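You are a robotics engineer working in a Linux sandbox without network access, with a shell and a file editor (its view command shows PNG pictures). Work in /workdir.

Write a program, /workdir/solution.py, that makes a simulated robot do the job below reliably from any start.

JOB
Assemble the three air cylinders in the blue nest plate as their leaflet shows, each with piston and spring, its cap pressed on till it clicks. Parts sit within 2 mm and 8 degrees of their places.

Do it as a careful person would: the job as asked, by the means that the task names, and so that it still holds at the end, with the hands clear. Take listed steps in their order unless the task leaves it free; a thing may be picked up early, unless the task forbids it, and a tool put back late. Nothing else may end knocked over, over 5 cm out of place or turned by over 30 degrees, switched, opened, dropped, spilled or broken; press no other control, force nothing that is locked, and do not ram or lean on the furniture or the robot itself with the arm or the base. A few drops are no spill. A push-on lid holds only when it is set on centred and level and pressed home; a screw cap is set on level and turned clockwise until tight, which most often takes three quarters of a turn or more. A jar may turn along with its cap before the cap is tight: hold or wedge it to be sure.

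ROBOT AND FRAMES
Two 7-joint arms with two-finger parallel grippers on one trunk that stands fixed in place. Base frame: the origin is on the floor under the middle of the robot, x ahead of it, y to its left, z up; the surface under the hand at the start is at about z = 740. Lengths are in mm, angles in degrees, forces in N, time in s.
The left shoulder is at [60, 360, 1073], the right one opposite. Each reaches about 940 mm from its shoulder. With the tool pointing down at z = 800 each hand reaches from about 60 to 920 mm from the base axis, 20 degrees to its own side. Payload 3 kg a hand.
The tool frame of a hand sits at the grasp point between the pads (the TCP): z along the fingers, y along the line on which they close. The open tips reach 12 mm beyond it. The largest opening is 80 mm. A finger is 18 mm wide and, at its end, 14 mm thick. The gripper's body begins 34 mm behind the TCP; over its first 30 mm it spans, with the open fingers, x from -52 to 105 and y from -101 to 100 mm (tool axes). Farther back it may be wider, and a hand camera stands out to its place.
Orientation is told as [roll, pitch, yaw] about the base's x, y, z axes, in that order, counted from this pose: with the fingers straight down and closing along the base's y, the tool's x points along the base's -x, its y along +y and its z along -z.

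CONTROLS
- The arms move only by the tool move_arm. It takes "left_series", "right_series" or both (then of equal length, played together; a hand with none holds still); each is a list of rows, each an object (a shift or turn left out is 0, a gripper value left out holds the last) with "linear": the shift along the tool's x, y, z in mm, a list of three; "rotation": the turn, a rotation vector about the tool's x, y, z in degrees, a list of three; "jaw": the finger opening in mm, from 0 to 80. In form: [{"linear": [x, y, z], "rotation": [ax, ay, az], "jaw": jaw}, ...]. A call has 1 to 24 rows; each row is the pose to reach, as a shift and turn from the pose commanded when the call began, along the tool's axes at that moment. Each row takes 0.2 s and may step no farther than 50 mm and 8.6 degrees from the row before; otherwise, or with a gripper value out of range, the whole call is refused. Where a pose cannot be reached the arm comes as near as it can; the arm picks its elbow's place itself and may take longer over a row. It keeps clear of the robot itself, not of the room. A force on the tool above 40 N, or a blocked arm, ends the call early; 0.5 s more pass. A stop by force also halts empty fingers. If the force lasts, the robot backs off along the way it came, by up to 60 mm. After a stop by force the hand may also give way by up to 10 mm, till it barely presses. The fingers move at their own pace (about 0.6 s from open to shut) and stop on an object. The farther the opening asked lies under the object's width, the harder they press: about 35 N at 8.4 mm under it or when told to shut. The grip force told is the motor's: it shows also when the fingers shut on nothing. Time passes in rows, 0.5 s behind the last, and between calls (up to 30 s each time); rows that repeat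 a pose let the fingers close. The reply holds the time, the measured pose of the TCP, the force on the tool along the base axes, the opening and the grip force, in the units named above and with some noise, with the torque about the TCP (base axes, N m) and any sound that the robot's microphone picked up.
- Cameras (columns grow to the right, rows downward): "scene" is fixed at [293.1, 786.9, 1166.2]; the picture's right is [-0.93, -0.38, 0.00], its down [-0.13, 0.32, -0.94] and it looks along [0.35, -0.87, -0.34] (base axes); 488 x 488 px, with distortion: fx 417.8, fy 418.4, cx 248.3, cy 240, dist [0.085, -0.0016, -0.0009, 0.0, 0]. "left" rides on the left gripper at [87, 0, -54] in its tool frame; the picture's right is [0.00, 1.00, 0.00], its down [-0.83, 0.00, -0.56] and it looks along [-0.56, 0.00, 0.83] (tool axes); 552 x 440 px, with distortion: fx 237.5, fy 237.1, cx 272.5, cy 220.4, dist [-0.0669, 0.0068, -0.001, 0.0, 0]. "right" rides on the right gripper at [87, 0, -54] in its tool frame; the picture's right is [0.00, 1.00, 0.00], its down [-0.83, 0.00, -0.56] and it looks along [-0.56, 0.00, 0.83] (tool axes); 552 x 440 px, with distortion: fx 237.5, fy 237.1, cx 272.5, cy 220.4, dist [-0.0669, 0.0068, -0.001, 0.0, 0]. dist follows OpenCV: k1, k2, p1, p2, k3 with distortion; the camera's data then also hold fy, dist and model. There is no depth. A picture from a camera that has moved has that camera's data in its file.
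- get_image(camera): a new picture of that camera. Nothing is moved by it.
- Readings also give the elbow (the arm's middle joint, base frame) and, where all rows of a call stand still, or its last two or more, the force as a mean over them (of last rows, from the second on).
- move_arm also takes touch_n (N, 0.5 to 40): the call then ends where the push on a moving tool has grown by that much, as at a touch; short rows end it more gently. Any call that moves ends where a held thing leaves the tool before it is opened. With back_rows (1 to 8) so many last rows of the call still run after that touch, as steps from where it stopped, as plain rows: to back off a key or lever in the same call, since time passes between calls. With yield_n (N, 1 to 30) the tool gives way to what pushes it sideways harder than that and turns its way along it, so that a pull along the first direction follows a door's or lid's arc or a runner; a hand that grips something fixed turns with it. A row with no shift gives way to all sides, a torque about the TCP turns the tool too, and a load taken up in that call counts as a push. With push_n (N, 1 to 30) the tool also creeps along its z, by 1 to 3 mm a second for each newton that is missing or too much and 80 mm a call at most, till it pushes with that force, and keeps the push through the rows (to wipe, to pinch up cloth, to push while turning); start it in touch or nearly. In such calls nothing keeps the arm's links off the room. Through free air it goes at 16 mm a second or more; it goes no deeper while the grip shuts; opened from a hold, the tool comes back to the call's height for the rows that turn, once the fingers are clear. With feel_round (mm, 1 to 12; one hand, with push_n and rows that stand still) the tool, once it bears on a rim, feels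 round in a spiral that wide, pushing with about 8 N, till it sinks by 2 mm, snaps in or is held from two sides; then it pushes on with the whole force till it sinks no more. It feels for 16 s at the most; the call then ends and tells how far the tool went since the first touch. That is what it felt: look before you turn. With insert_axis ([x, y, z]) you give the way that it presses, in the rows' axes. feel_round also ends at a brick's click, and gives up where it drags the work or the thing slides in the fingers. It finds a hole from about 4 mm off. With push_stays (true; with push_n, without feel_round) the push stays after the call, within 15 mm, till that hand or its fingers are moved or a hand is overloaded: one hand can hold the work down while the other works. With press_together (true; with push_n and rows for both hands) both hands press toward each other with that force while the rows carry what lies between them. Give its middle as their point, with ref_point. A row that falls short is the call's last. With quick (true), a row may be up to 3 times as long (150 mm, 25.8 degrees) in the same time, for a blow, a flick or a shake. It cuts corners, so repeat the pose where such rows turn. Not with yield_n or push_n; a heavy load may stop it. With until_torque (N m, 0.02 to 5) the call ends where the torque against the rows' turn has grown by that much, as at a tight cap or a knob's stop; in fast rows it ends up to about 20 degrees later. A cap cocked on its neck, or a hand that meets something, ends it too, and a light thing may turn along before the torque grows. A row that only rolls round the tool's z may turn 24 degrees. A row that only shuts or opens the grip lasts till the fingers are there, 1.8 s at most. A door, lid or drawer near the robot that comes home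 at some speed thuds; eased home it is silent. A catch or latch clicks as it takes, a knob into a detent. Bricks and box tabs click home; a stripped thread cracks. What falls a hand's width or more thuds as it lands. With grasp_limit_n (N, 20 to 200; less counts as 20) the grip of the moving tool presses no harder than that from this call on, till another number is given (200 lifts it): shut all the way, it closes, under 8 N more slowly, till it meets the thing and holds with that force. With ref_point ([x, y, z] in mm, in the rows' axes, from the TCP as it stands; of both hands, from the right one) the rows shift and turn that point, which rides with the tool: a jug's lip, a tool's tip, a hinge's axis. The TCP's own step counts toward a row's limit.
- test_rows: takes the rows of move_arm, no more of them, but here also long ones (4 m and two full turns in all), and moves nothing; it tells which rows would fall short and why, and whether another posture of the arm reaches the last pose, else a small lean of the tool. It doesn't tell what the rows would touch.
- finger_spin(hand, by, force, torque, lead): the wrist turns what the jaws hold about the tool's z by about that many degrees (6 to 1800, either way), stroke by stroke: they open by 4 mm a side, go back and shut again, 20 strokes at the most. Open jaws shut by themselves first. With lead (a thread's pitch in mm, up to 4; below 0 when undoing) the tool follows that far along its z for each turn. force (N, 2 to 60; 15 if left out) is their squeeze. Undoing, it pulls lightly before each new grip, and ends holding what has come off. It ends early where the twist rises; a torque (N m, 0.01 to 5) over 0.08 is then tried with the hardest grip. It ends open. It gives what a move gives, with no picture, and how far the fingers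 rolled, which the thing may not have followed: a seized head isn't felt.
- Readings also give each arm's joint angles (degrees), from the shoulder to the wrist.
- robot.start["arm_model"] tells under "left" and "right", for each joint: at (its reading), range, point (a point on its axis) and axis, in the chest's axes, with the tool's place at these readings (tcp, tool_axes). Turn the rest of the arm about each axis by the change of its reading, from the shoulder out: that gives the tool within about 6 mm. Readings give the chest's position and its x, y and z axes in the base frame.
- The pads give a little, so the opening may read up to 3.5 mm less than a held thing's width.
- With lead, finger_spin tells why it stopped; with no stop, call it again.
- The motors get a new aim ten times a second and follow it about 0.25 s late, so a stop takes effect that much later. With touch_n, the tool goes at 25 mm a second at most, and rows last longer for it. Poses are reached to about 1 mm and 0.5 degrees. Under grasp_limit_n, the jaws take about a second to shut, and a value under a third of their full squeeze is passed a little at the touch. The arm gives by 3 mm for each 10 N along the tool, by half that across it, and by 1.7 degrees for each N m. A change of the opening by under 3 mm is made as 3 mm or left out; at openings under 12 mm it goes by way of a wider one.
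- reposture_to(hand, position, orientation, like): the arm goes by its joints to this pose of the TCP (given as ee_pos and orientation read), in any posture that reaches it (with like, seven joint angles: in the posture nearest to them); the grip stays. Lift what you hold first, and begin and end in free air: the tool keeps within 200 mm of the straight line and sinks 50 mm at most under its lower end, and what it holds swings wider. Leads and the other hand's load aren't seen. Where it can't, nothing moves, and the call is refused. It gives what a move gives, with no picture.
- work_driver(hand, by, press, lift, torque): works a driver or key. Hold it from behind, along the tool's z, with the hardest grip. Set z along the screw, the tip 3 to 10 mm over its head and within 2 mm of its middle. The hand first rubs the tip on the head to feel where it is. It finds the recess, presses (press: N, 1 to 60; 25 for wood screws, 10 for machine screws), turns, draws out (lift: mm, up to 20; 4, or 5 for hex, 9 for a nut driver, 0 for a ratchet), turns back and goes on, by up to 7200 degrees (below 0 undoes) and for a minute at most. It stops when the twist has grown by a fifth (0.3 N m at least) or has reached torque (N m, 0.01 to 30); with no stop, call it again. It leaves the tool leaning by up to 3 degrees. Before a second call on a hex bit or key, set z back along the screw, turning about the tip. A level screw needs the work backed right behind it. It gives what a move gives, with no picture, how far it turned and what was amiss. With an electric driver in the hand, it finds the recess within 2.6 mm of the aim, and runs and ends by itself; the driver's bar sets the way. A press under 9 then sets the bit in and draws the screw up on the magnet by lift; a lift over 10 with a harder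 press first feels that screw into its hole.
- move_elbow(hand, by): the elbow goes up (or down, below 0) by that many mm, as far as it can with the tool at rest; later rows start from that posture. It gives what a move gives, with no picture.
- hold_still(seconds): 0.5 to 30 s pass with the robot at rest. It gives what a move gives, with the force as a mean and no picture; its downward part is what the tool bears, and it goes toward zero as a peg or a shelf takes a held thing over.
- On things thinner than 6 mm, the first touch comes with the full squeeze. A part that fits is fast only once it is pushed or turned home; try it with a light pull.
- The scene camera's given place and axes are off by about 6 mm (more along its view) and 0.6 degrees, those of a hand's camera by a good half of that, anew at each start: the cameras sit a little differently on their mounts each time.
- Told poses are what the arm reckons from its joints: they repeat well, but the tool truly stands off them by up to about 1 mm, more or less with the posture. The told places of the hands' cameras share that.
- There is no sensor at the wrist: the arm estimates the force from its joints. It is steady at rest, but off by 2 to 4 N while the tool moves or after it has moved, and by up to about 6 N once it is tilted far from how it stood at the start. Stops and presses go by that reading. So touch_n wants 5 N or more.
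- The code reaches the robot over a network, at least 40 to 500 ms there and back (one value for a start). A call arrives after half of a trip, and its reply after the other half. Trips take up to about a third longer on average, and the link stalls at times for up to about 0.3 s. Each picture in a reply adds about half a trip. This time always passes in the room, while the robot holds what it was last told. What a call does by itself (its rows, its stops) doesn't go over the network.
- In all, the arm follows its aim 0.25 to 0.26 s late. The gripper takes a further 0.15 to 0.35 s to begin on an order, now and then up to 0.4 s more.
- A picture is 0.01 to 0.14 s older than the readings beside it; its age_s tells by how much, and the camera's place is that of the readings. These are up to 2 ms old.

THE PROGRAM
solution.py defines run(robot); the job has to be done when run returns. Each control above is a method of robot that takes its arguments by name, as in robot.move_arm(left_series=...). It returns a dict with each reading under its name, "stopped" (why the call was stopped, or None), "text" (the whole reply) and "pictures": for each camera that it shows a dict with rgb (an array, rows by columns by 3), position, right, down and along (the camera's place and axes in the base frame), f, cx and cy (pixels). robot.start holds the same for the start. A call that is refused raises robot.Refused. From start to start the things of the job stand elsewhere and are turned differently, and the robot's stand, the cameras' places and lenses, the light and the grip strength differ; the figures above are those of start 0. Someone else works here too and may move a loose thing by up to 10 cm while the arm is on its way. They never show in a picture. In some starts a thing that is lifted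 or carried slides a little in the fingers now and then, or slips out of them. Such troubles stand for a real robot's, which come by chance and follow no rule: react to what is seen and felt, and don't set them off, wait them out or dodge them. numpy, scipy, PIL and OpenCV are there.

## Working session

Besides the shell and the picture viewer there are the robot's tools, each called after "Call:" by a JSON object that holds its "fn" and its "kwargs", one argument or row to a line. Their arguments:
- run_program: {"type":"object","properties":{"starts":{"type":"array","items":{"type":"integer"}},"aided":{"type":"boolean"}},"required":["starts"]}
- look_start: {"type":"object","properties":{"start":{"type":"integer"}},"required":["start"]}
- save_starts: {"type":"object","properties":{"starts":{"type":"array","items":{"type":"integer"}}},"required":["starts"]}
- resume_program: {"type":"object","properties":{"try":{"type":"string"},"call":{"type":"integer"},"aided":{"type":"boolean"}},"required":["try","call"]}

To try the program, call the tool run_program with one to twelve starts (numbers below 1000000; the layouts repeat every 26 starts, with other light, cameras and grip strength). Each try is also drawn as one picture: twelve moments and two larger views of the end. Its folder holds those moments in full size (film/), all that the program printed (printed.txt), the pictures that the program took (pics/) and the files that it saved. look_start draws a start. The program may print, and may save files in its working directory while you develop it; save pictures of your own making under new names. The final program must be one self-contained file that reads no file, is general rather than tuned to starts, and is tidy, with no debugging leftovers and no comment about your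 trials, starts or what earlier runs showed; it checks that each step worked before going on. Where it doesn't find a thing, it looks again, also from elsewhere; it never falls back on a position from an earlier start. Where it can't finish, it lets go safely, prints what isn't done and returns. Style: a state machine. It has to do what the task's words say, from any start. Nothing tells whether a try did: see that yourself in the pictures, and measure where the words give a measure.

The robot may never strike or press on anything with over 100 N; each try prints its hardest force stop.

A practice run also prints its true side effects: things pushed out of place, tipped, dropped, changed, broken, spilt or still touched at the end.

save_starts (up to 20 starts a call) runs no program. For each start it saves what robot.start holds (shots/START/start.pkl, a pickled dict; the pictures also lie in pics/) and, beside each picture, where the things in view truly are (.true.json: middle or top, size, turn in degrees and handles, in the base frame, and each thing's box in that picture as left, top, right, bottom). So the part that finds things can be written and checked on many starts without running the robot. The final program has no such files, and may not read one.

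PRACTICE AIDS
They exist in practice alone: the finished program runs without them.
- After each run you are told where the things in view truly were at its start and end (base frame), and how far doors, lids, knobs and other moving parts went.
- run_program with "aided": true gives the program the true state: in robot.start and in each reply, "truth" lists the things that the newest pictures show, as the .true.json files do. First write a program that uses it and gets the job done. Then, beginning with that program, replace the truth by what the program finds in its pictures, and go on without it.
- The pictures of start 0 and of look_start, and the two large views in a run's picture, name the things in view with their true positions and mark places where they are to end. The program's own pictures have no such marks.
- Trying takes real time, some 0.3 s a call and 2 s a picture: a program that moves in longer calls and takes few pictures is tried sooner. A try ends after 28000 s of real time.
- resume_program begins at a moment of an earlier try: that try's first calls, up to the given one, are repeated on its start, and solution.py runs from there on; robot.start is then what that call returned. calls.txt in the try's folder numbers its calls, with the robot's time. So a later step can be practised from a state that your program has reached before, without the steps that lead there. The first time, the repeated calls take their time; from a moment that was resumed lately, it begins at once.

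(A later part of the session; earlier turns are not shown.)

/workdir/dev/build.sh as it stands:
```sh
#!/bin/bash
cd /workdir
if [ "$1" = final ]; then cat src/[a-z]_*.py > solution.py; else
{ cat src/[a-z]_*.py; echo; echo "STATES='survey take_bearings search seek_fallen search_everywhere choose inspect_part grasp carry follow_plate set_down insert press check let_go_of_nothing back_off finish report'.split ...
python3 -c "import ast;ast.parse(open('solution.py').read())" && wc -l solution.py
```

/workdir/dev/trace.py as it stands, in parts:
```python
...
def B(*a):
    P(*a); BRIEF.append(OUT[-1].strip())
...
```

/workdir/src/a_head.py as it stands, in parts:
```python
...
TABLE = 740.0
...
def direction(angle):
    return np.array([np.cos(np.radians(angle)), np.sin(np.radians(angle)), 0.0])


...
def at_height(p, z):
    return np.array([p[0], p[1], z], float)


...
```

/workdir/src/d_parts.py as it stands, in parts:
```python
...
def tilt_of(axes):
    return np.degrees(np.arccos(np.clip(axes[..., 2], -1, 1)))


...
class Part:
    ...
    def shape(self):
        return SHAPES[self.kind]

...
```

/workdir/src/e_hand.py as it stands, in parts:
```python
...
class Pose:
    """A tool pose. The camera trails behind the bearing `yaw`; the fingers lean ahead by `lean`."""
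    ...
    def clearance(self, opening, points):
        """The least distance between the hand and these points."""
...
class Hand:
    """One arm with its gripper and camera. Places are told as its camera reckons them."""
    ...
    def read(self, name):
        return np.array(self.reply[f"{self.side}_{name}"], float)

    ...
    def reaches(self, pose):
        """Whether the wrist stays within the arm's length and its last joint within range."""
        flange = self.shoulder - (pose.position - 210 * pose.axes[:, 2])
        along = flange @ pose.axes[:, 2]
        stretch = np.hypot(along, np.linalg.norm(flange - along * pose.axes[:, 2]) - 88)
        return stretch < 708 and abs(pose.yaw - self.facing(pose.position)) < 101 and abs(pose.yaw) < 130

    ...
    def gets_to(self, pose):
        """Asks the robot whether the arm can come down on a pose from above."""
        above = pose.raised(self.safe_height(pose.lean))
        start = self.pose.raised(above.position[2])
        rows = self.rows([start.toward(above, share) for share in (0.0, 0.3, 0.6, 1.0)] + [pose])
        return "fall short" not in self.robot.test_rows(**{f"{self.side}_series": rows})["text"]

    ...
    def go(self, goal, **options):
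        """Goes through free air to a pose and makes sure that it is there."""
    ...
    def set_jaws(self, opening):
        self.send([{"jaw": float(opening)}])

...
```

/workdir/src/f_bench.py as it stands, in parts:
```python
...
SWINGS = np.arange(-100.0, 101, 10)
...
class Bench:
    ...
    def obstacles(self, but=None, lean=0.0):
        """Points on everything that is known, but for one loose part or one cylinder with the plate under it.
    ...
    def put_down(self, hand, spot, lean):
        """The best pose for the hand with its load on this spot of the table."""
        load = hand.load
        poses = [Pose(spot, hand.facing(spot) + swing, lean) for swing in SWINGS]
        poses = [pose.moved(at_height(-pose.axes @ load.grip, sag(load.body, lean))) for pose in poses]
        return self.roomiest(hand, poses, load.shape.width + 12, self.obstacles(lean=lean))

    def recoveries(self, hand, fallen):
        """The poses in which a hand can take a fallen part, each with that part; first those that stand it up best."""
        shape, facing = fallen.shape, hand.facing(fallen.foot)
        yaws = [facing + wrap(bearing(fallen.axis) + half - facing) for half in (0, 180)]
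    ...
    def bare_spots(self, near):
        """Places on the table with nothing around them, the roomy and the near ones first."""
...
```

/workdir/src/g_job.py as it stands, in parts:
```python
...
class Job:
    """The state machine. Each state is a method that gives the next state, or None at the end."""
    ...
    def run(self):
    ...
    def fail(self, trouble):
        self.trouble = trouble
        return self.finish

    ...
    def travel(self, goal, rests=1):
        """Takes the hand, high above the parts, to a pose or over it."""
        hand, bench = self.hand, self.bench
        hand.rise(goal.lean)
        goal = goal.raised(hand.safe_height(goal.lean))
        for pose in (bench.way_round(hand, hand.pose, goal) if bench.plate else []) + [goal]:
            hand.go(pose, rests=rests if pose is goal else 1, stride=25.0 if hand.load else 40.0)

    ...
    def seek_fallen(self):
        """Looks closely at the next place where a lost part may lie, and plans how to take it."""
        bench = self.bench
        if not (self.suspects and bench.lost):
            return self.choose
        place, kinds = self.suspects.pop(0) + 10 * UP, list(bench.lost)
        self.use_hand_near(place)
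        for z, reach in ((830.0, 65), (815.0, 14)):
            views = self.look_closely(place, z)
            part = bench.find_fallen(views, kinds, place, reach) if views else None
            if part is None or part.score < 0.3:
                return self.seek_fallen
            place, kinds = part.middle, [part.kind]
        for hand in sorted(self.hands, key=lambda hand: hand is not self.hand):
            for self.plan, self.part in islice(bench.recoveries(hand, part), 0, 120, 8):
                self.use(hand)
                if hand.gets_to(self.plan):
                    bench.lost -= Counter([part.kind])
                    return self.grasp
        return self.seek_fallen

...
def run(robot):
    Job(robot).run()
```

```bash
cd /workdir; cat runs/014_start15/brief.txt; echo; cat runs/014_start5/brief.txt; grep -v "^      call" runs/014_start15/printed.txt | cut -c1-170 | sed -n 1,140p
```

```text
SLID#51 black
[2] set_down left t=235
[4] set_down left t=337
[7] set_down right t=503
SLID#78 spring
[7] set_down left t=542
carried 6735


carried 4642
[0] survey left t=0  
[0] take_bearings right t=44  
    cal [-2.1 -0.2  2.5 -0.2  0.1 -0.1  0.3] [692.4 177.3 758. ] -92.5 [98. 97. 98. 98. 98. 98. 96. 98.]
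    cal [-0.4  3.8  4.9 -0.  -0.1  0.2  1.2] [692.1 177.7 758. ] -92.4 [98. 98. 98. 98. 98. 98. 98. 98.]
    parts cap(624,377)0.95 cap(595,284)0.94 cap(560,26)0.92 silver(709,322)0.95 red(778,353)0.94 black(513,167)0.92 white(527,-62)0.94 white(839,-1)0.86 brass(778,-145)0.
[0] choose left t=124  
[0] inspect_part left t=124  red [778.7 353.7]
    locate#41 ['housing'] [778.6 354.  740. ] d [-0.1  0.4] score 0.94 slant 14
[0] grasp left t=142 yaw -0 lean 0 
    locate#42 ['housing'] [778.8 353.7 740. ] d [ 0.2 -0.3] score 0.93 slant 50
[0] carry left t=156  
    plate#43 [-0. -0.  0.] 0.01 support 0.98
    locate#43 ['pocket'] [699.7 239.4 750. ] d [-0.  0.] score 0.99 slant 16
[0] insert left t=159 yaw -11 lean 0 
[0] check left t=173  
    plate#44 [ 0.2 -0.1 -0.1] 0.02 support 0.89
    locate#44 ['housing'] [699.4 239.2 750. ] d [-0.5 -0.1] score 0.96 slant 16
[1] choose left t=175  
[1] inspect_part left t=175  silver [709.6 322.9]
    locate#45 ['housing'] [709.6 322.8 740. ] d [ 0. -0.] score 0.96 slant 14
[1] grasp left t=177 yaw -43 lean 0 
    locate#46 ['housing'] [710.8 322.5 740. ] d [ 1.2 -0.3] score 0.89 slant 50
[1] carry left t=191  
    plate#47 [ 0.1  0.  -0. ] -0.04 support 0.98
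    locate#47 ['pocket'] [697.2 177.5 750. ] d [-0.  0.] score 0.98 slant 16
[1] insert left t=198 yaw -46 lean 0 
[1] check left t=211  
    plate#48 [0.  0.1 0.1] 0.00 support 0.85
    locate#48 ['housing'] [696.8 177.2 750. ] d [-0.4 -0.4] score 0.96 slant 16
[2] choose left t=213  
[2] inspect_part left t=213  black [513.7 167.6]
    locate#49 ['housing'] [513.6 167.8 740. ] d [-0.   0.3] score 0.94 slant 14
[2] grasp left t=216 yaw -23 lean 0 
    locate#50 ['housing'] [513.7 168.1 740. ] d [0.1 0.3] score 0.91 slant 50
[2] carry left t=229  
    SLID#51 black
[2] set_down left t=235  
    put_down [665.   0.] yaw -31 lean 0 tilt 0
[2] choose left t=246  
[2] inspect_part left t=246  black [665.7  -0.1]
    locate#52 ['housing'] [667.    2.5 740. ] d [1.3 2.6] score 0.88 slant 14
[2] grasp left t=248 yaw -30 lean 0 
    locate#53 ['housing'] [667.2   2.  740. ] d [ 0.2 -0.5] score 0.91 slant 50
[2] carry left t=261  
    plate#54 [-0.1  0.2 -0. ] -0.04 support 0.98
    locate#54 ['pocket'] [694.4 115.7 750. ] d [ 0. -0.] score 0.98 slant 17
[2] insert left t=263 yaw -51 lean 0 
[2] check left t=277  
    plate#55 [ 0.2  0.2 -0. ] 0.05 support 0.80
    locate#55 ['housing'] [694.3 115.6 750. ] d [-0.4 -0.3] score 0.82 slant 16
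[3] choose left t=279  
[3] inspect_part left t=279  white [527.  -62.3]
    locate#56 ['white'] [527.1 -62.1 740. ] d [0.1 0.2] score 0.94 slant 17
[3] grasp left t=281 yaw -42 lean 0 
    locate#57 ['white'] [526.3 -60.8 740. ] d [-0.8  1.3] score 0.88 slant 45
[3] carry left t=295  
    plate#58 [ 0.1 -0.3  0. ] 0.10 support 0.99
    locate#58 ['housing'] [699.3 239.1 750. ] d [-0.5 -0.2] score 0.96 slant 14
[3] insert left t=302 yaw -11 lean 0 
[3] check left t=319  
    plate#59 [0.1 0.1 0. ] -0.02 support 0.99
    locate#59 ['housing'] [699.1 239.2 750. ] d [-0.8 -0.2] score 0.94 slant 16
[4] choose left t=321  
[4] inspect_part left t=321  white [839.5  -1. ]
    locate#60 ['white'] [839.1  -0.7 740. ] d [-0.4  0.3] score 0.83 slant 45
[4] grasp left t=324 yaw -25 lean 25 
    locate#61 ['white'] [839.5  -1.  740. ] d [ 0.4 -0.3] score 0.86 slant 65
[4] carry left t=337  
[4] set_down left t=337  
    put_down [665.   0.] yaw -31 lean 25 tilt 0
[4] choose left t=348  
[4] inspect_part left t=348  white [665.6  -0.5]
    locate#62 ['white'] [665.6   0.3 740. ] d [-0.1  0.8] score 0.96 slant 17
[4] grasp left t=351 yaw -31 lean 0 
    locate#63 ['white'] [665.7  -0.1 740. ] d [ 0.1 -0.4] score 0.94 slant 45
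[4] carry left t=363  
    plate#64 [-0.1  0.1 -0.3] -0.01 support 0.99
    locate#64 ['housing'] [696.5 177.1 750. ] d [-0.6 -0.3] score 0.97 slant 14
[4] insert left t=368 yaw -16 lean 0 
[4] check left t=385  
    plate#65 [-0.   0.2  0.2] -0.01 support 0.99
    locate#65 ['housing'] [696.7 177.1 750. ] d [-0.4 -0.5] score 0.96 slant 15
[5] choose left t=387  
[5] inspect_part right t=88  brass [ 778.  -145.5]
    locate#66 ['brass'] [ 777.4 -144.9  740. ] d [-0.6  0.6] score 0.92 slant 16
[5] grasp right t=398 yaw 17 lean 8 
    locate#67 ['brass'] [ 777.4 -144.4  740. ] d [-0.1  0.4] score 0.75 slant 50
[5] carry right t=412  
    plate#68 [ 0.1 -0.2  0.5] -0.03 support 0.99
    locate#68 ['housing'] [693.9 114.8 750. ] d [-0.7 -0.5] score 0.82 slant 21
[5] insert right t=417 yaw 37 lean 8 
[5] check right t=434  
    plate#69 [ 0.  -0.1 -0.3] -0.05 support 0.99
    locate#69 ['housing'] [694.2 114.9 750. ] d [-0.4 -0.4] score 0.85 slant 14
[6] choose right t=437  
[6] inspect_part left t=394  spring [760.5  76. ]
    locate#70 ['spring'] [760.2  76.5 740. ] d [-0.3  0.5] score 0.91 slant 16
[6] grasp left t=448 yaw -22 lean 0 
    locate#71 ['spring'] [762.   76.5 740. ] d [ 1.8 -0. ] score 0.28 slant 53
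[6] carry left t=462  
    plate#72 [-0.1  0.3 -0. ] 0.02 support 0.99
    locate#72 ['housing'] [698.9 239.4 750. ] d [-0.8 -0.1] score 0.96 slant 14
[6] insert left t=465 yaw -11 lean 0 
[6] check left t=479  
    plate#73 [ 0.  -0.2 -0.4] -0.00 support 0.99
    locate#73 ['housing'] [698.9 239.1 750. ] d [-0.8 -0.2] score 0.95 slant 15
    coil 0.98
[7] choose left t=480  
[7] inspect_part right t=443  spring [740.5 -43.5]
    locate#74 ['spring'] [739.4 -44.4 740. ] d [-1.1 -0.9] score 0.90 slant 15
[7] grasp right t=490 yaw 25 lean 0 
    locate#75 ['spring'] [743.6 -43.4 740. ] d [4.2 1. ] score 0.27 slant 52
[7] carry right t=503  
[7] set_down right t=503  
    put_down [665.   0.] yaw 31 lean 0 tilt 0
[7] choose right t=515  
[7] inspect_part left t=485  spring [665.2   0.4]
    locate#76 ['spring'] [665.2   1.2 740. ] d [-0.1  0.8] score 0.91 slant 16
[7] grasp left t=525 yaw -41 lean 0 
    locate#77 ['spring'] [667.2   3.3 740. ] d [2.  2.1] score 0.23 slant 52
[7] carry left t=538  
    SLID#78 spring
[7] set_down left t=542  
    put_down [665.   0.] yaw -41 lean 0 tilt 0
[7] choose left t=555  
[7] inspect_part left t=555  spring [665.3  -0.7]
    locate#79 ['spring'] [665.7  -1.3 740. ] d [ 0.4 -0.7] score 0.90 slant 17
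[7] grasp left t=557 yaw -21 lean 0 
    locate#80 ['spring'] [664.3  -3.9 740. ] d [-1.4 -2.6] score 0.28 slant 53
[7] carry left t=571  
    plate#81 [-0.2  0.  -0.4] 0.02 support 0.97
    locate#81 ['housing'] [696.6 177.1 750. ] d [-0.4 -0.5] score 0.97 slant 14
[7] insert left t=575 yaw -16 lean 0 
[7] check left t=589  
    plate#82 [0.  0.  0.2] -0.00 support 0.99
    locate#82 ['housing'] [696.7 177.1 750. ] d [-0.3 -0.5] score 0.96 slant 15
    coil 0.85
[8] choose left t=592  
[8] inspect_part left t=592  spring [589. 179.]
    locate#83 ['spring'] [588.5 179.8 740. ] d [-0.5  0.8] score 0.82 slant 16
```

View /workdir/runs/014_start15/film.png

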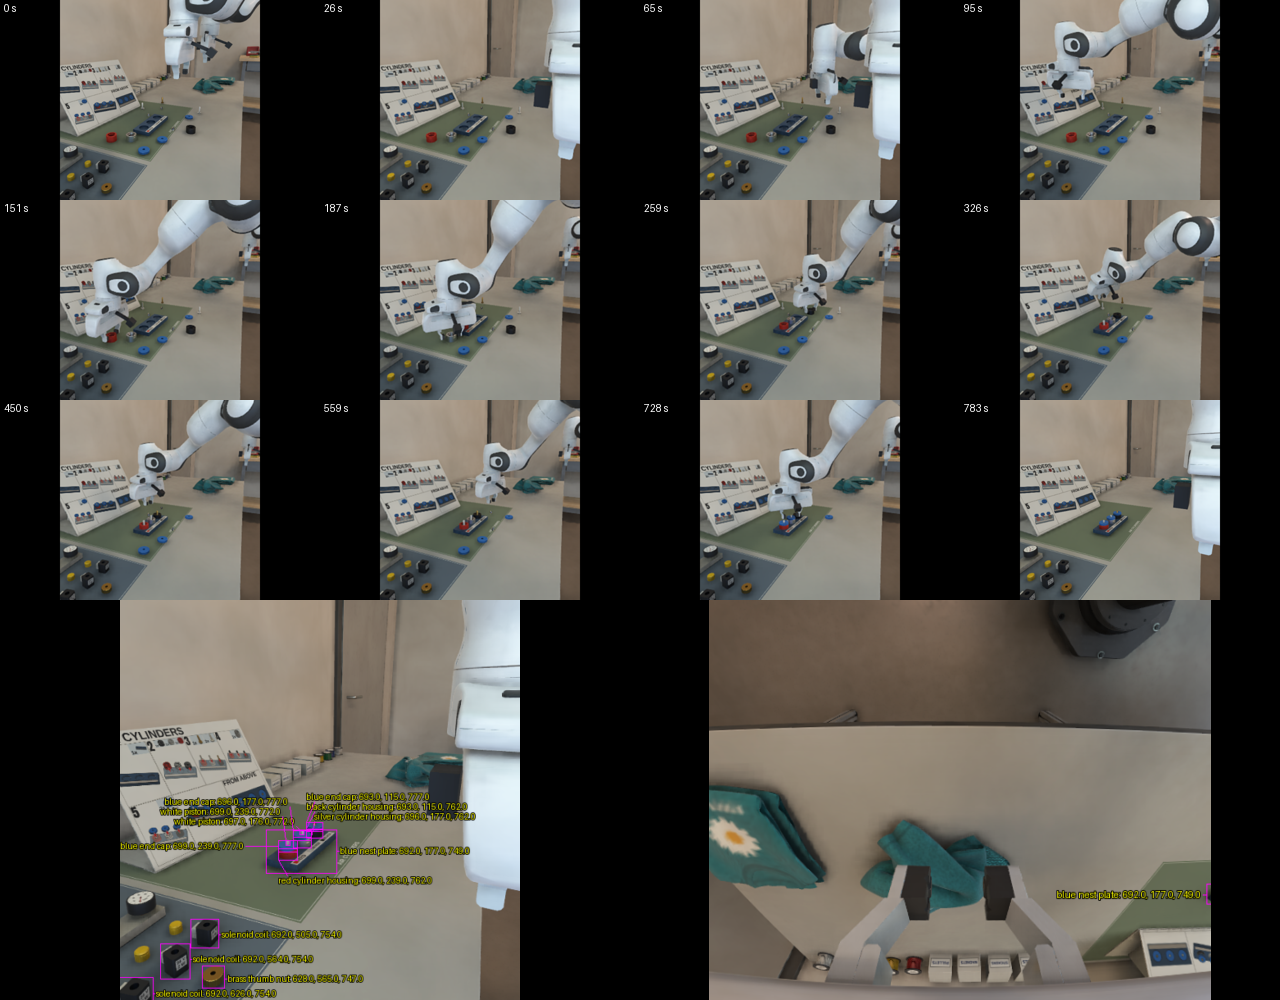

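```bash
cd /workdir; cat > dev/inj1.py <<'E'


# ======== development: let go of parts during carries
INJ={3:1,4:1,5:1,6:1,7:1,8:1}
_send1=Hand.send
def _send2(self,rows,**o):
    j=JOB[0]; k=len(j.bench.done)
    if self.load and STATE[0]=='carry' and INJ.get(k,0)>0 and len(rows)>=4 and abs(rows[-1]['linear'][0])+abs(rows[-1]['linear'][1])>50:
        INJ[k]-=1
        rows=rows[:4]; rows[0]['jaw']=self.opening+7
        _send1(self,rows,**o)
        raise Slipped
    return _send1(self,rows,**o)
Hand.send=_send2
E
dev/build.sh dev/inj1.py
```

```text
1826 solution.py
```

Call:
{"fn": "run_program", "kwargs": {
  "starts": [2,12,16,0],
  "aided": true
}}

```text
start 2: the program ran to its end; ended at 1594 s after 951 calls; force stops 0; side effects: none; picture: runs/015_start2/film.png
truly, at the start (base frame, mm): blue nest plate middle [659.0, 377.0, 749.0], turned -10.0 degrees; red cylinder housing middle [464.0, 139.0, 752.0], turned 179.0 degrees; white piston middle [380.0, 33.0, 759.0], turned -110.0 degrees; return spring middle [712.0, 10.0, 746.0], turned -60.0 degrees; silver cylinder housing middle [418.0, 300.0, 752.0], turned 115.0 degrees; white piston middle [580.0, -90.0, 759.0], turned 81.0 degrees; return spring middle [432.0, -137.0, 746.0], turned 55.0 degrees; black cylinder housing middle [697.0, 131.0, 752.0], turned -80.0 degrees; small brass piston middle [556.0, 67.0, 759.0], turned 100.0 degrees; return spring middle [530.0, -144.0, 746.0], turned -13.0 degrees; blue end cap middle [579.0, 188.0, 746.0], turned -11.0 degrees; blue end cap middle [380.0, 104.0, 746.0], turned 125.0 degrees; blue end cap middle [513.0, 8.0, 746.0], turned -63.0 degrees; solenoid coil middle [592.0, 505.0, 754.0], turned -85.0 degrees; yellow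 coil cap middle [648.0, 505.0, 747.0], turned 90.0 degrees; pressure gauge middle [713.0, 505.0, 764.0], turned -90.0 degrees
truly, at the end (base frame, mm): blue nest plate middle [659.0, 377.0, 749.0], turned -10.0 degrees; red cylinder housing middle [599.0, 393.0, 762.0], turned -179.0 degrees; white piston middle [599.0, 393.0, 772.0], turned 134.0 degrees; return spring middle [712.0, 10.0, 746.0], turned -60.0 degrees; silver cylinder housing middle [660.0, 382.0, 762.0], turned 133.0 degrees; white piston middle [660.0, 382.0, 772.0], turned 74.0 degrees; return spring middle [432.0, -137.0, 746.0], turned 55.0 degrees; black cylinder housing middle [722.0, 371.0, 762.0], turned -60.0 degrees; small brass piston middle [428.0, 187.0, 746.0], turned 63.0 degrees; return spring middle [530.0, -144.0, 746.0], turned -13.0 degrees; blue end cap middle [579.0, 188.0, 746.0], turned -11.0 degrees; blue end cap middle [380.0, 104.0, 746.0], turned 125.0 degrees; blue end cap middle [513.0, 8.0, 746.0], turned -63.0 degrees; brass thumb nut middle [528.0, 565.0, 747.0], turned 90.0 degrees; brass thumb nut middle [528.0, 625.0, 747.0], turned 90.0 degrees; solenoid coil middle [592.0, 564.0, 754.0], turned -102.0 degrees
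                           
                                                                      
                                                                      
                                                                      
                                                                      
                                                                      
                                                                      
                                                                      
                                                                      
                                                                      
                                                                      
                                                                      
                                                                      
                                                                      
                                                                      
                                                                      
                                                                      
                                                                      
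                                                                      
                                                                      
                                                                      
                                                                      
                                                                      
                                                                      
                                                                      
                                                                      
                                                                      
                                                                      
                                                                      
                                                                      
                                                                      
                                                                      
                                                                      
                                                                      
                                                                      
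[5] report left t=1594   done 5 a part could not be found

start 12: the program ran to its end; ended at 1516 s after 858 calls; force stops 0; side effects: none; picture: runs/015_start12/film.png
truly, at the start (base frame, mm): blue nest plate middle [547.0, 74.0, 749.0], turned 89.0 degrees; red cylinder housing middle [441.0, 236.0, 752.0], turned -74.0 degrees; white piston middle [663.0, 27.0, 759.0], turned 123.0 degrees; return spring middle [433.0, 114.0, 746.0], turned 126.0 degrees; silver cylinder housing middle [618.0, 423.0, 752.0], turned 85.0 degrees; white piston middle [633.0, 182.0, 759.0], turned -162.0 degrees; return spring middle [518.0, 224.0, 746.0], turned 100.0 degrees; black cylinder housing middle [619.0, 252.0, 752.0], turned 57.0 degrees; small brass piston middle [451.0, 54.0, 759.0], turned -102.0 degrees; return spring middle [588.0, -53.0, 746.0], turned -169.0 degrees; blue end cap middle [519.0, 291.0, 746.0], turned 148.0 degrees; blue end cap middle [653.0, -46.0, 746.0], turned 93.0 degrees; blue end cap middle [505.0, -150.0, 746.0], turned -42.0 degrees; solenoid coil middle [592.0, 506.0, 754.0], turned -85.0 degrees; yellow coil cap middle [648.0, 505.0, 747.0], turned 90.0 degrees; brass thumb nut middle [528.0, 565.0, 747.0], turned 90.0 degrees
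truly, at the end (base frame, mm): blue nest plate middle [547.0, 74.0, 749.0], turned 89.0 degrees; red cylinder housing middle [540.0, 12.0, 762.0], turned -91.0 degrees; white piston middle [539.0, 12.0, 772.0], turned 141.0 degrees; return spring middle [433.0, 114.0, 746.0], turned 126.0 degrees; silver cylinder housing middle [542.0, 74.0, 762.0], turned 38.0 degrees; white piston middle [428.0, 264.0, 747.0], turned 60.0 degrees; return spring middle [518.0, 224.0, 746.0], turned 100.0 degrees; black cylinder housing middle [543.0, 137.0, 762.0], turned 23.0 degrees; small brass piston middle [451.0, 54.0, 759.0], turned -102.0 degrees; return spring middle [588.0, -53.0, 746.0], turned -169.0 degrees; blue end cap middle [519.0, 291.0, 746.0], turned 148.0 degrees; blue end cap middle [653.0, -46.0, 746.0], turned 93.0 degrees; blue end cap middle [505.0, -150.0, 746.0], turned -42.0 degrees; brass thumb nut middle [528.0, 565.0, 747.0], turned 90.0 degrees; solenoid coil middle [592.0, 564.0, 754.0], turned -102.0 degrees; solenoid coil middle [592.0, 506.0, 754.0], turned -85.0 degrees
                           
                                                                      
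                                                                      
                                                                      
                                                                      
                                                                      
                                                                      
                                                                      
                                                                      
                                                                      
                                                                      
                                                                      
                                                                      
                                                                      
                                                                      
                                                                      
                                                                      
                                                                      
                                                                      
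                                                                      
                                                                      
                                                                      
                                                                      
                                                                      
                                                                      
                                                                      
                                                                      
                                                                      
                                                                      
                                                                      
                                                                      
                                                                      
                                                                      
                                                                      
                                                                      
[4] report left t=1516   done 4 a part could not be found

start 16: the program ran to its end; ended at 1048 s after 632 calls; force stops 0; side effects: none; picture: runs/015_start16/film.png
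truly, at the start (base frame, mm): blue nest plate middle [437.0, 161.0, 749.0], turned -139.0 degrees; red cylinder housing middle [484.0, 474.0, 752.0], turned 1.0 degrees; white piston middle [722.0, 193.0, 759.0], turned 19.0 degrees; return spring middle [565.0, 349.0, 746.0], turned -149.0 degrees; silver cylinder housing middle [589.0, 284.0, 752.0], turned 89.0 degrees; white piston middle [655.0, 124.0, 759.0], turned -65.0 degrees; return spring middle [577.0, -55.0, 746.0], turned -128.0 degrees; black cylinder housing middle [595.0, 98.0, 752.0], turned 126.0 degrees; small brass piston middle [644.0, 287.0, 759.0], turned 60.0 degrees; return spring middle [722.0, 116.0, 746.0], turned 86.0 degrees; blue end cap middle [741.0, 480.0, 746.0], turned -111.0 degrees; blue end cap middle [422.0, 316.0, 746.0], turned -109.0 degrees; blue end cap middle [626.0, 391.0, 746.0], turned 103.0 degrees; solenoid coil middle [592.0, 556.0, 754.0], turned -85.0 degrees; brass thumb nut middle [528.0, 615.0, 747.0], turned 90.0 degrees; solenoid coil middle [592.0, 614.0, 754.0], turned -102.0 degrees
truly, at the end (base frame, mm): blue nest plate middle [396.0, 132.0, 749.0], turned -140.0 degrees; red cylinder housing middle [447.0, 168.0, 762.0], turned -61.0 degrees; white piston middle [400.0, 128.0, 772.0], turned -28.0 degrees; silver cylinder housing middle [400.0, 128.0, 762.0], turned 93.0 degrees; white piston middle [447.0, 168.0, 772.0], turned -70.0 degrees; black cylinder housing middle [353.0, 88.0, 762.0], turned 149.0 degrees; small brass piston middle [352.0, 88.0, 772.0], turned 30.0 degrees; blue end cap middle [353.0, 88.0, 777.0], turned -133.0 degrees; blue end cap middle [447.0, 168.0, 777.0], turned -109.0 degrees; blue end cap middle [400.0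, 128.0, 777.0], turned 97.0 degrees
                                              
                                                                      
                                                                      
                                                                      
                                                                      
                                                                      
                                                                      
                                                                      
                                                                      
                                                                      
                                                                      
                                                                      
                                                                      
                                                                      
                                                                      
                                                                      
                                                                      
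                                                                      
                                                                      
                                                                      
                                                                      
                                                                      
                                                                      
                                                                      
                                                                      
                                                                      
                                                                      
                                                                      
                                                                      
                                                                      
                                                                      
                                                                      
                                                                      
                                                                      
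                                                                      
[12] report left t=1048   done 12 None

start 0: the program ran to its end; ended at 1018 s after 630 calls; force stops 0; side effects: none; picture: runs/015_start0/film.png
truly, at the start (base frame, mm): blue nest plate middle [646.0, -231.0, 749.0], turned -80.0 degrees; red cylinder housing middle [684.0, 152.0, 752.0], turned 7.0 degrees; white piston middle [741.0, 188.0, 759.0], turned -95.0 degrees; return spring middle [722.0, 23.0, 746.0], turned 34.0 degrees; silver cylinder housing middle [605.0, 121.0, 752.0], turned -64.0 degrees; white piston middle [745.0, -139.0, 759.0], turned -69.0 degrees; return spring middle [507.0, -55.0, 746.0], turned 155.0 degrees; black cylinder housing middle [619.0, 293.0, 752.0], turned 151.0 degrees; small brass piston middle [646.0, -50.0, 759.0], turned -3.0 degrees; return spring middle [642.0, 62.0, 746.0], turned -55.0 degrees; blue end cap middle [579.0, -39.0, 746.0], turned 163.0 degrees; blue end cap middle [727.0, -62.0, 746.0], turned -36.0 degrees; blue end cap middle [580.0, 45.0, 746.0], turned -82.0 degrees; solenoid coil middle [642.0, 355.0, 754.0], turned -85.0 degrees; yellow coil cap middle [698.0, 355.0, 747.0], turned 90.0 degrees; pressure gauge middle [763.0, 355.0, 764.0], turned -90.0 degrees
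truly, at the end (base frame, mm): blue nest plate middle [646.0, -231.0, 749.0], turned -80.0 degrees; red cylinder housing middle [641.0, -170.0, 762.0], turned -16.0 degrees; white piston middle [652.0, -231.0, 772.0], turned -143.0 degrees; return spring middle [661.0, -291.0, 765.0], turned -18.0 degrees; silver cylinder housing middle [652.0, -231.0, 762.0], turned -53.0 degrees; white piston middle [640.0, -170.0, 772.0], turned -63.0 degrees; return spring middle [641.0, -170.0, 765.0], turned 138.0 degrees; black cylinder housing middle [662.0, -291.0, 762.0], turned 50.0 degrees; small brass piston middle [662.0, -291.0, 772.0], turned 138.0 degrees; return spring middle [652.0, -230.0, 765.0], turned -78.0 degrees; blue end cap middle [641.0, -170.0, 777.0], turned -140.0 degrees; blue end cap middle [662.0, -291.0, 777.0], turned -123.0 degrees; blue end cap middle [652.0, -231.0, 777.0], turned -67.0 degrees; brass thumb nut middle [578.0, 475.0, 747.0], turned 90.0 degrees; brass thumb nut middle [578.0, 415.0, 747.0], turned 90.0 degrees; solenoid coil middle [642.0, 476.0, 754.0], turned -82.0 degrees
                                             
                                                                      
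                                                                      
                                                                      
                                                                      
                                                                      
                                                                      
                                                                      
                                                                      
                                                                      
                                                                      
                                                                      
                                                                      
                                                                      
                                                                      
                                                                      
                                                                      
                                                                      
                                                                      
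                                                                      
                                                                      
                                                                      
                                                                      
                                                                      
                                                                      
                                                                      
                                                                      
                                                                      
                                                                      
                                                                      
                                                                      
                                                                      
                                                                      
                                                                      
                                                                      
[12] report right t=1018   done 12 None
```

```bash
cd /workdir; for s in 0 16; do echo "== $s"; cut -c1-170 runs/015_start$s/brief.txt; done; for s in 2 12; do echo "== $s"; head -45 runs/015_start$s/brief.txt | cut -c1-170; done
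```

```text
== 0
[2] set_down left t=250
!! Slipped carry white [ 688.7 -155.1  837.3] carried 2214 (this 117)
[3] search right t=330
[4] set_down left t=405
!! Slipped carry white [529.5 118.2 836.7] carried 2967 (this 157)
[4] search right t=442
!! Slipped carry brass [690.6 -96.5 837.4] carried 3716 (this 124)
[5] search right t=531
fallen#89 brass [648.2 -36.4 746.3] tilt 97 bear 111 score 0.60 true [([648.0, -36.0, 746.0], 98, 26.0)]
fallen#93 brass [648.2 -36.4 746.3] tilt 97 bear 111 score 0.60 true [([648.0, -36.0, 746.0], 98, 26.0)]
[5] grasp right t=582 yaw -69 lean 25
[5] set_down right t=604
!! Slipped carry spring [598.1 -75.7 816.8] carried 4868 (this 154)
[6] search right t=685
!! Slipped carry spring [663.4 -31.2 817.3] carried 5389 (this 156)
[7] search right t=755
!! Slipped carry spring [721.  -73.  815.6] carried 5967 (this 155)
[8] search right t=830
carried 7540
== 16
!! Slipped carry white [563.7 136.4 836.1] carried 1421 (this 152)
[3] search left t=348
!! Slipped carry white [628.  161.3 836.9] carried 1882 (this 159)
[4] search left t=423
fallen#90 white [659.2 210.5 747.4] tilt 101 bear 158 score 0.73 true [([659.0, 211.0, 747.0], 101, 87.0)]
fallen#94 white [659.3 210.3 747.4] tilt 101 bear 158 score 0.73 true [([659.0, 211.0, 747.0], 101, 87.0)]
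[4] grasp left t=472 yaw -22 lean 20
[4] set_down left t=493
!! Slipped carry brass [582.7 215.2 835.9] carried 2570 (this 152)
[5] search left t=568
!! Slipped carry spring [534.9 257.4 816.3] carried 3213 (this 155)
[6] search left t=648
!! Slipped carry spring [511.7  21.3 816.4] carried 3714 (this 160)
[7] search left t=725
!! Slipped carry spring [627.9  96.5 816.6] carried 4195 (this 157)
[8] search left t=804
SLID#142 spring
[8] set_down left t=843
carried 6406
== 2
!! Slipped carry silver [519.4 295.8 822.6] carried 638 (this 162) stopped in row 5 (left hand): the held thing left the tool; the commanded pose is now the measured one
[1] search left t=199
!! Slipped carry silver [548.5 266.9 823.1] carried 776 (this 138) stopped in row 4 (left hand): the held thing left the tool; the commanded pose is now the measured one
[1] search left t=232
!! Slipped carry white [437.2 108.9 836. ] carried 1748 (this 156)
[3] search left t=341
fallen#77 white [492.1 142.3 759. ] tilt 0 bear 0 score 0.24 true []
fallen#81 white [392.4  52.8 759. ] tilt 0 bear 0 score 0.27 true [([384.0, 41.0, 747.0], 101, -24.0)]
fallen#85 white [383.1  41.2 747.4] tilt 101 bear -131 score 0.65 true [([384.0, 41.0, 747.0], 101, -24.0)]
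fallen#89 white [383.5  41.2 747.3] tilt 101 bear -129 score 0.66 true [([384.0, 41.0, 747.0], 101, -24.0)]
[3] grasp left t=428 yaw 51 lean 30
[3] set_down left t=446
[4] search left t=519
!! Slipped carry white [613.7  81.4 839.2] carried 2693 (this 158)
[4] search left t=572
fallen#111 white [591.2  55.4 747.4] tilt 101 bear 91 score 0.74 true [([592.0, 55.0, 747.0], 101, -56.0)]
fallen#115 white [591.   55.2 747.4] tilt 101 bear 92 score 0.74 true [([592.0, 55.0, 747.0], 101, -56.0)]
[4] grasp left t=618 yaw -88 lean -15
[4] set_down left t=640
[4] search left t=653
fallen#126 white [409.8 206.6 747.5] tilt 101 bear 145 score 0.68 true [([410.0, 207.0, 747.0], 101, 11.0)]
fallen#130 white [409.6 206.6 747.5] tilt 101 bear 145 score 0.67 true [([410.0, 207.0, 747.0], 101, 11.0)]
[4] grasp left t=702 yaw -35 lean 20
[4] set_down left t=723
!! Slipped carry brass [620.9 133.8 835.8] carried 4076 (this 154)
[5] search left t=806
fallen#146 brass [603.6 120.4 746.1] tilt 97 bear 51 score 0.64 true [([604.0, 121.0, 746.0], 98, 148.0)]
fallen#150 brass [603.4 120.4 746.1] tilt 97 bear 52 score 0.64 true [([604.0, 121.0, 746.0], 98, 148.0)]
[5] grasp left t=854 yaw 52 lean 0
[5] set_down left t=870
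[5] search left t=883
fallen#161 brass [442.9 266.5 746.3] tilt 97 bear -15 score 0.63 true [([444.0, 266.0, 746.0], 98, 84.0)]
fallen#165 brass [443.5 266.4 746.3] tilt 97 bear -15 score 0.63 true [([444.0, 266.0, 746.0], 98, 84.0)]
[5] grasp left t=935 yaw -15 lean 0
[5] set_down left t=953
[5] search left t=966
fallen#176 brass [428.1 188.5 746.3] tilt 97 bear -27 score 0.64 true [([429.0, 189.0, 746.0], 98, 77.0)]
fallen#180 brass [428.2 188.3 746.3] tilt 97 bear -26 score 0.65 true [([429.0, 189.0, 746.0], 98, 77.0)]
[5] grasp left t=1012 yaw -26 lean 0
[5] set_down left t=1031
[5] search left t=1043
fallen#191 brass [442.1 261.  746.3] tilt 97 bear -8 score 0.63 true [([443.0, 261.0, 746.0], 98, 85.0)]
fallen#195 brass [442.1 261.1 746.3] tilt 97 bear -8 score 0.64 true [([443.0, 261.0, 746.0], 98, 85.0)]
[5] grasp left t=1090 yaw -8 lean 0
[5] set_down left t=1109
== 12
!! Slipped carry white [625.1  88.9 836.7] carried 1849 (this 155)
[3] search left t=285
fallen#63 white [656.7  30.6 768.1] tilt 5 bear -88 score 0.35 true [([663.0, 27.0, 759.0], 0, 123.0)]
fallen#67 white [656.1  29.3 774.9] tilt 4 bear -26 score 0.20 true [([663.0, 27.0, 759.0], 0, 123.0)]
fallen#71 spring [545.9 138.1 769.6] tilt 124 bear 38 score 0.39 true []
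fallen#75 spring [545.3 136.1 769.5] tilt 131 bear -13 score 0.34 true []
fallen#79 white [539.9  83.1 785.8] tilt 38 bear 79 score 0.40 true []
fallen#83 white [539.7  78.7 786.6] tilt 14 bear 134 score 0.38 true []
[3] grasp left t=426 yaw 9 lean 0
[4] search_everywhere left t=481
fallen#131 white [616.6 251.  747.3] tilt 101 bear 0 score 0.71 true [([616.0, 250.0, 747.0], 101, 96.0)]
fallen#135 white [616.1 251.2 747.2] tilt 101 bear 2 score 0.69 true [([616.0, 250.0, 747.0], 101, 96.0)]
[4] grasp left t=652 yaw 2 lean 0
[4] set_down left t=671
[4] search left t=685
fallen#146 white [441.4 195.1 747.3] tilt 101 bear -12 score 0.64 true [([440.0, 194.0, 747.0], 101, 72.0)]
fallen#150 white [440.4 195.6 747.3] tilt 101 bear -9 score 0.64 true [([440.0, 194.0, 747.0], 101, 72.0)]
[4] grasp left t=734 yaw -9 lean 0
[4] set_down left t=753
[4] search left t=766
fallen#161 white [381.2 169.6 747.4] tilt 101 bear -29 score 0.65 true [([381.0, 169.0, 747.0], 102, 48.0)]
fallen#165 white [381.4 169.6 747.4] tilt 101 bear -29 score 0.64 true [([381.0, 169.0, 747.0], 102, 48.0)]
[4] grasp left t=815 yaw -29 lean 0
[4] set_down left t=834
[4] search left t=847
fallen#176 white [442.4 217.7 747.4] tilt 101 bear -20 score 0.65 true [([442.0, 217.0, 747.0], 102, 58.0)]
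fallen#180 white [442.4 217.8 747.4] tilt 101 bear -20 score 0.64 true [([442.0, 217.0, 747.0], 102, 58.0)]
[4] grasp left t=900 yaw -20 lean 0
[4] set_down left t=919
[4] search left t=932
fallen#191 white [381.4 169.7 747.4] tilt 101 bear -30 score 0.65 true [([381.0, 169.0, 747.0], 102, 48.0)]
fallen#195 white [381.  169.4 747.4] tilt 101 bear -30 score 0.65 true [([381.0, 169.0, 747.0], 102, 48.0)]
[4] grasp left t=983 yaw -30 lean 0
[4] set_down left t=1002
[4] search left t=1015
fallen#206 white [442.9 219.1 747.4] tilt 101 bear -21 score 0.65 true [([442.0, 218.0, 747.0], 101, 59.0)]
fallen#210 white [442.8 219.2 747.4] tilt 101 bear -20 score 0.64 true [([442.0, 218.0, 747.0], 101, 59.0)]
[4] grasp left t=1066 yaw -20 lean 0
[4] set_down left t=1085
[4] search left t=1097
fallen#221 white [394.8 169.6 747.4] tilt 101 bear -26 score 0.66 true [([395.0, 169.0, 747.0], 101, 45.0)]
fallen#225 white [394.9 169.5 747.4] tilt 101 bear -26 score 0.65 true [([395.0, 169.0, 747.0], 101, 45.0)]
[4] grasp left t=1146 yaw -26 lean 0
[4] set_down left t=1166
[4] search left t=1179
```

```bash
cd /workdir; grep -l "held thing left" runs/*/printed.txt; for r in 012_start26 010_start8 009_start8 011_start8 015_start2; do echo == $r; grep -n -B7 "held thing left" runs/$r/printed.txt | grep -v "^--" | grep -E "inspect_part|grasp |carry|Slipped|locate" | cut -c1-150; done; head -3 runs/015_start2/calls.txt | cut -c1-300
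```

```text
runs/010_start8/printed.txt
runs/012_start26/printed.txt
runs/012_start8/printed.txt
runs/015_start2/printed.txt
== 012_start26
164-[8] inspect_part right t=531 real=891  spring [720.5  22.5]
165-    locate#85 ['spring'] [721.14  22.78 740.  ] d [0.64 0.28] score 0.92 slant 14 bias [-0.32 -0.21  0.28]
166-[8] grasp right t=536 real=920 yaw 30 lean 0 
167-    locate#86 ['spring'] [724.89  24.15 740.  ] d [3.75 1.37] score 0.35 slant 51 bias [-0.31  0.11  0.14]
168-[8] carry right t=548 real=928  
170:  !! Slipped [ 720.99 -284.19  817.54] [ 720.99 -284.19  817.54] stopped in row 14 (right hand): the held thing left the tool; the commanded pose 
== 010_start8
253-[6] inspect_part left t=782 real=1156  spring [425.42 -60.43]
254-    locate#119 ['spring'] [424.36 -60.77 740.  ] d [-1.06 -0.34] score 0.83 slant 16 bias [ 0.23 -0.56 -1.09]
255-[6] grasp left t=784 real=1158 yaw -49 lean 0 
256-    locate#120 ['spring'] [426.44 -61.6  740.  ] d [ 2.07 -0.84] score 0.28 slant 53 bias [ 0.43 -0.46 -1.19]
257-[6] carry left t=795 real=1165  
258-    locate#121 ['spring'] [562.56   2.36 799.8 ] d [2.14 4.04] score 0.41 slant 53 bias [ 0.54 -0.69 -1.29]
261:  !! Slipped [425.34 -59.69 815.91] [425.34 -59.69 815.91] stopped in row 7 (left hand): the held thing left the tool; the commanded pose is now t
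296-[6] grasp left t=898 real=1282 yaw -23 lean 0 
297-    locate#137 ['spring'] [663.05 103.08 740.  ] d [-2.8 -2.3] score 0.29 slant 52 bias [ 0.62 -0.24 -1.04]
298-[6] carry left t=910 real=1289  
299-    locate#138 ['spring'] [604.82  85.16 800.  ] d [ 0.09 -0.03] score 0.31 slant 52 bias [ 0.41 -0.46 -1.04]
301-    locate#138 ['black'] [557.22 115.59 750.  ] d [0.12 2.27] score 0.10 slant 15 bias [ 0.41 -0.46 -1.04]
304:  !! Slipped [558.88  88.77 885.06] [558.88  88.77 885.06] stopped in row 7 (left hand): the held thing left the tool; the commanded pose is now t
== 009_start8
== 011_start8
== 015_start2
22-    locate#44 ['housing'] [598.3 393.4 750. ] d [-0.   0.5] score 0.96 slant 16
24-[1] inspect_part left t=179  silver [417.  299.5]
25-    locate#45 ['housing'] [417.7 299.6 740. ] d [0.7 0.1] score 0.83 slant 14
26-[1] grasp left t=182 yaw -20 lean 0 
27-    locate#46 ['housing'] [417.  299.8 740. ] d [-0.6  0.2] score 0.81 slant 48
28-[1] carry left t=196  
30:  !! Slipped carry silver [519.4 295.8 822.6] carried 638 (this 162) stopped in row 5 (left hand): the held thing left the tool; the commanded pose
41-[1] inspect_part left t=210  silver [471.9 261.5]
42-    locate#52 ['housing'] [471.5 260.9 740. ] d [-0.3 -0.6] score 0.95 slant 14
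43-[1] grasp left t=215 yaw -14 lean 0 
44-    locate#53 ['housing'] [471.6 260.9 740. ] d [ 0. -0.] score 0.91 slant 48
45-[1] carry left t=230  
47:  !! Slipped carry silver [548.5 266.9 823.1] carried 776 (this 138) stopped in row 4 (left hand): the held thing left the tool; the commanded pose
256-[5] grasp left t=1172 yaw -19 lean 0 
260:  !! Slipped set_down brass [457.6 246.4 768.2] carried 5201 (this 180) stopped in row 11 (left hand): the held thing left the tool; the commanded
1 3.8 s move_arm
2 4.6 s move_arm
3 6.5 s move_arm
```

```bash
cd /workdir; python3 - <<'E'
p='src/f_bench.py'; s=open(p).read()
s=s.replace('''        """The best pose for the hand with its load on this spot of the table."""
        load = hand.load
        poses = [Pose(spot, hand.facing(spot) + swing, lean) for swing in SWINGS]
''','''        """The best pose for the hand with its load on this spot of the table.

        A part that can only be laid on its side is turned top first to the robot, as it is best stood up from there.
        """
        load, facing = hand.load, hand.facing(spot)
        poses = [Pose(spot, facing + swing, lean) for swing in SWINGS]
        if tilt_of(poses[0].axes @ load.axis) > load.shape.steady + 5:
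            poses = [pose for pose in poses if pose.axes @ load.axis @ direction(facing) < 0.05]
''')
open(p,'w').write(s)
p='src/g_job.py'; s=open(p).read()
s=s.replace("part.score < 0.3:","part.score < (0.3 if part.kind == \"spring\" else 0.48):")
open(p,'w').write(s)
E
cat > dev/inj2.py <<'E'


# ======== development: lay springs on their side and recover them
RNG=np.random.default_rng(1); NDROP=[0]
def _carry(self):
    hand=self.hand; NDROP[0]+=1; self.tries.clear()
    B('=== spring in hand again, drops so far',NDROP[0]-1,'t=%.0f'%hand.reply['time'])
    if NDROP[0]>6 or hand.reply['time']>1300: return self.fail('experiment over')
    spots=self.bench.bare_spots(hand.position+RNG.normal(0,60,3))
    spot=spots[RNG.integers(8)]
    for _ in range(50):
        pose=Pose(at_height(spot,TABLE+36),hand.facing(spot)+RNG.uniform(-90,90),-42.0)
        if hand.reaches(pose) and pose.clearance(30,self.bench.obstacles(lean=-42))>3 and hand.gets_to(pose): break
        spot=spots[RNG.integers(len(spots))]
    self.travel(pose); hand.go(pose,stride=10.0)
    hand.set_jaws(25)
Job.carry=_carry
def main(robot):
    j=JOB[0]; j.steps=j.steps[6:7]; j.run()
E
dev/build.sh dev/inj2.py
```

```text
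1836 solution.py
```

```bash
cd /workdir; sed -i 's/^    hand.set_jaws(25)$/    hand.set_jaws(25); raise Slipped/' dev/inj2.py; dev/build.sh dev/inj2.py; sed -i "s/print(('\\\\n'+' '\*70)\*40/print(('\\\\n'+' '*400)*7/" dev/trace.py; tail -2 dev/trace.py; dev/build.sh dev/inj2.py
```

```text
1836 solution.py
    open('brief.txt','w').write('\n'.join(BRIEF)+'\ncarried %.0f\n'%CARRIED[0])
    print(('\n'+' '*400)*7+'\n'+OUT[-1],'done',len(JOB[0].bench.done),JOB[0].trouble)
1836 solution.py
```

Call:
{"fn": "run_program", "kwargs": {
  "starts": [20,6],
  "aided": true
}}

```text
start 20: the program ran to its end; ended at 262 s after 179 calls; force stops 0; side effects: none; picture: runs/016_start20/film.png
truly, at the start (base frame, mm): blue nest plate middle [557.0, 254.0, 749.0], turned 78.0 degrees; red cylinder housing middle [499.0, 406.0, 752.0], turned -111.0 degrees; white piston middle [670.0, 90.0, 759.0], turned 163.0 degrees; return spring middle [600.0, -28.0, 746.0], turned 147.0 degrees; silver cylinder housing middle [688.0, 252.0, 752.0], turned 153.0 degrees; white piston middle [670.0, 142.0, 759.0], turned -125.0 degrees; return spring middle [608.0, 20.0, 746.0], turned -112.0 degrees; black cylinder housing middle [487.0, 491.0, 752.0], turned -23.0 degrees; small brass piston middle [573.0, 25.0, 759.0], turned 16.0 degrees; return spring middle [641.0, 328.0, 746.0], turned -154.0 degrees; blue end cap middle [681.0, 402.0, 746.0], turned -78.0 degrees; blue end cap middle [687.0, 5.0, 746.0], turned -166.0 degrees; blue end cap middle [450.0, -39.0, 746.0], turned -174.0 degrees; solenoid coil middle [592.0, 556.0, 754.0], turned -85.0 degrees; yellow coil cap middle [648.0, 555.0, 747.0], turned 90.0 degrees; pressure gauge middle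 [713.0, 555.0, 764.0], turned -90.0 degrees
truly, at the end (base frame, mm): blue nest plate middle [557.0, 254.0, 749.0], turned 78.0 degrees; red cylinder housing middle [499.0, 406.0, 752.0], turned -111.0 degrees; white piston middle [670.0, 90.0, 759.0], turned 163.0 degrees; return spring middle [600.0, -28.0, 746.0], turned 147.0 degrees; silver cylinder housing middle [688.0, 252.0, 752.0], turned 153.0 degrees; white piston middle [670.0, 142.0, 759.0], turned -125.0 degrees; return spring middle [608.0, 20.0, 746.0], turned -112.0 degrees; black cylinder housing middle [487.0, 491.0, 752.0], turned -23.0 degrees; small brass piston middle [573.0, 25.0, 759.0], turned 16.0 degrees; return spring middle [367.0, -155.0, 746.0], turned -82.0 degrees; blue end cap middle [681.0, 402.0, 746.0], turned -78.0 degrees; blue end cap middle [687.0, 5.0, 746.0], turned -166.0 degrees; blue end cap middle [450.0, -39.0, 746.0], turned -174.0 degrees; air cylinder leaflet middle [906.0, 198.0, 873.0], turned -89.0 degrees; badge box middle [958.0, -190.0, 765.0], turned -88.0 degrees; wheel box middle [962.0, -282.0, 765.0], turned -93.0 degrees
                                                         
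                                                                                                                                                                                                                                                                                                                                                                                                                
                                                                                                                                                                                                                                                                                                                                                                                                                
                                                                                                                                                                                                                                                                                                                                                                                                                
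                                                                                                                                                                                                                                                                                                                                                                                                                
                                                                                                                                                                                                                                                                                                                                                                                                                
                                                                                                                                                                                                                                                                                                                                                                                                                
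[0] report left t=262   done 0 None

start 6: the program ran to its end; ended at 662 s after 396 calls; force stops 0; side effects: none; picture: runs/016_start6/film.png
truly, at the start (base frame, mm): blue nest plate middle [595.0, 211.0, 749.0], turned -73.0 degrees; red cylinder housing middle [538.0, -37.0, 752.0], turned 50.0 degrees; white piston middle [732.0, -65.0, 759.0], turned -149.0 degrees; return spring middle [559.0, -164.0, 746.0], turned 158.0 degrees; silver cylinder housing middle [823.0, 256.0, 752.0], turned 98.0 degrees; white piston middle [668.0, -167.0, 759.0], turned -57.0 degrees; return spring middle [699.0, 23.0, 746.0], turned 19.0 degrees; black cylinder housing middle [747.0, 142.0, 752.0], turned 48.0 degrees; small brass piston middle [503.0, 272.0, 759.0], turned 60.0 degrees; return spring middle [603.0, -130.0, 746.0], turned 101.0 degrees; blue end cap middle [645.0, 51.0, 746.0], turned 172.0 degrees; blue end cap middle [551.0, 43.0, 746.0], turned -39.0 degrees; blue end cap middle [638.0, -77.0, 746.0], turned 98.0 degrees; solenoid coil middle [642.0, 506.0, 754.0], turned -85.0 degrees; brass thumb nut middle [578.0, 565.0, 747.0], turned 90.0 degrees; yellow coil cap middle [698.0, 505.0, 747.0], turned 90.0 degrees
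truly, at the end (base frame, mm): blue nest plate middle [595.0, 211.0, 749.0], turned -73.0 degrees; red cylinder housing middle [538.0, -37.0, 752.0], turned 50.0 degrees; white piston middle [732.0, -65.0, 759.0], turned -149.0 degrees; return spring middle [501.0, -196.0, 746.0], turned 153.0 degrees; silver cylinder housing middle [823.0, 256.0, 752.0], turned 98.0 degrees; white piston middle [668.0, -167.0, 759.0], turned -57.0 degrees; return spring middle [349.0, 81.0, 746.0], turned -10.0 degrees; black cylinder housing middle [747.0, 142.0, 752.0], turned 48.0 degrees; return spring middle [366.0, -149.0, 746.0], turned -9.0 degrees; blue end cap middle [645.0, 51.0, 746.0], turned 172.0 degrees; blue end cap middle [551.0, 43.0, 746.0], turned -39.0 degrees; blue end cap middle [638.0, -77.0, 746.0], turned 98.0 degrees
                                              
                                                                                                                                                                                                                                                                                                                                                                                                                
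                                                                                                                                                                                                                                                                                                                                                                                                                
                                                                                                                                                                                                                                                                                                                                                                                                                
                                                                                                                                                                                                                                                                                                                                                                                                                
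                                                                                                                                                                                                                                                                                                                                                                                                                
                                                                                                                                                                                                                                                                                                                                                                                                                
[0] report left t=662   done 0 experiment over
```

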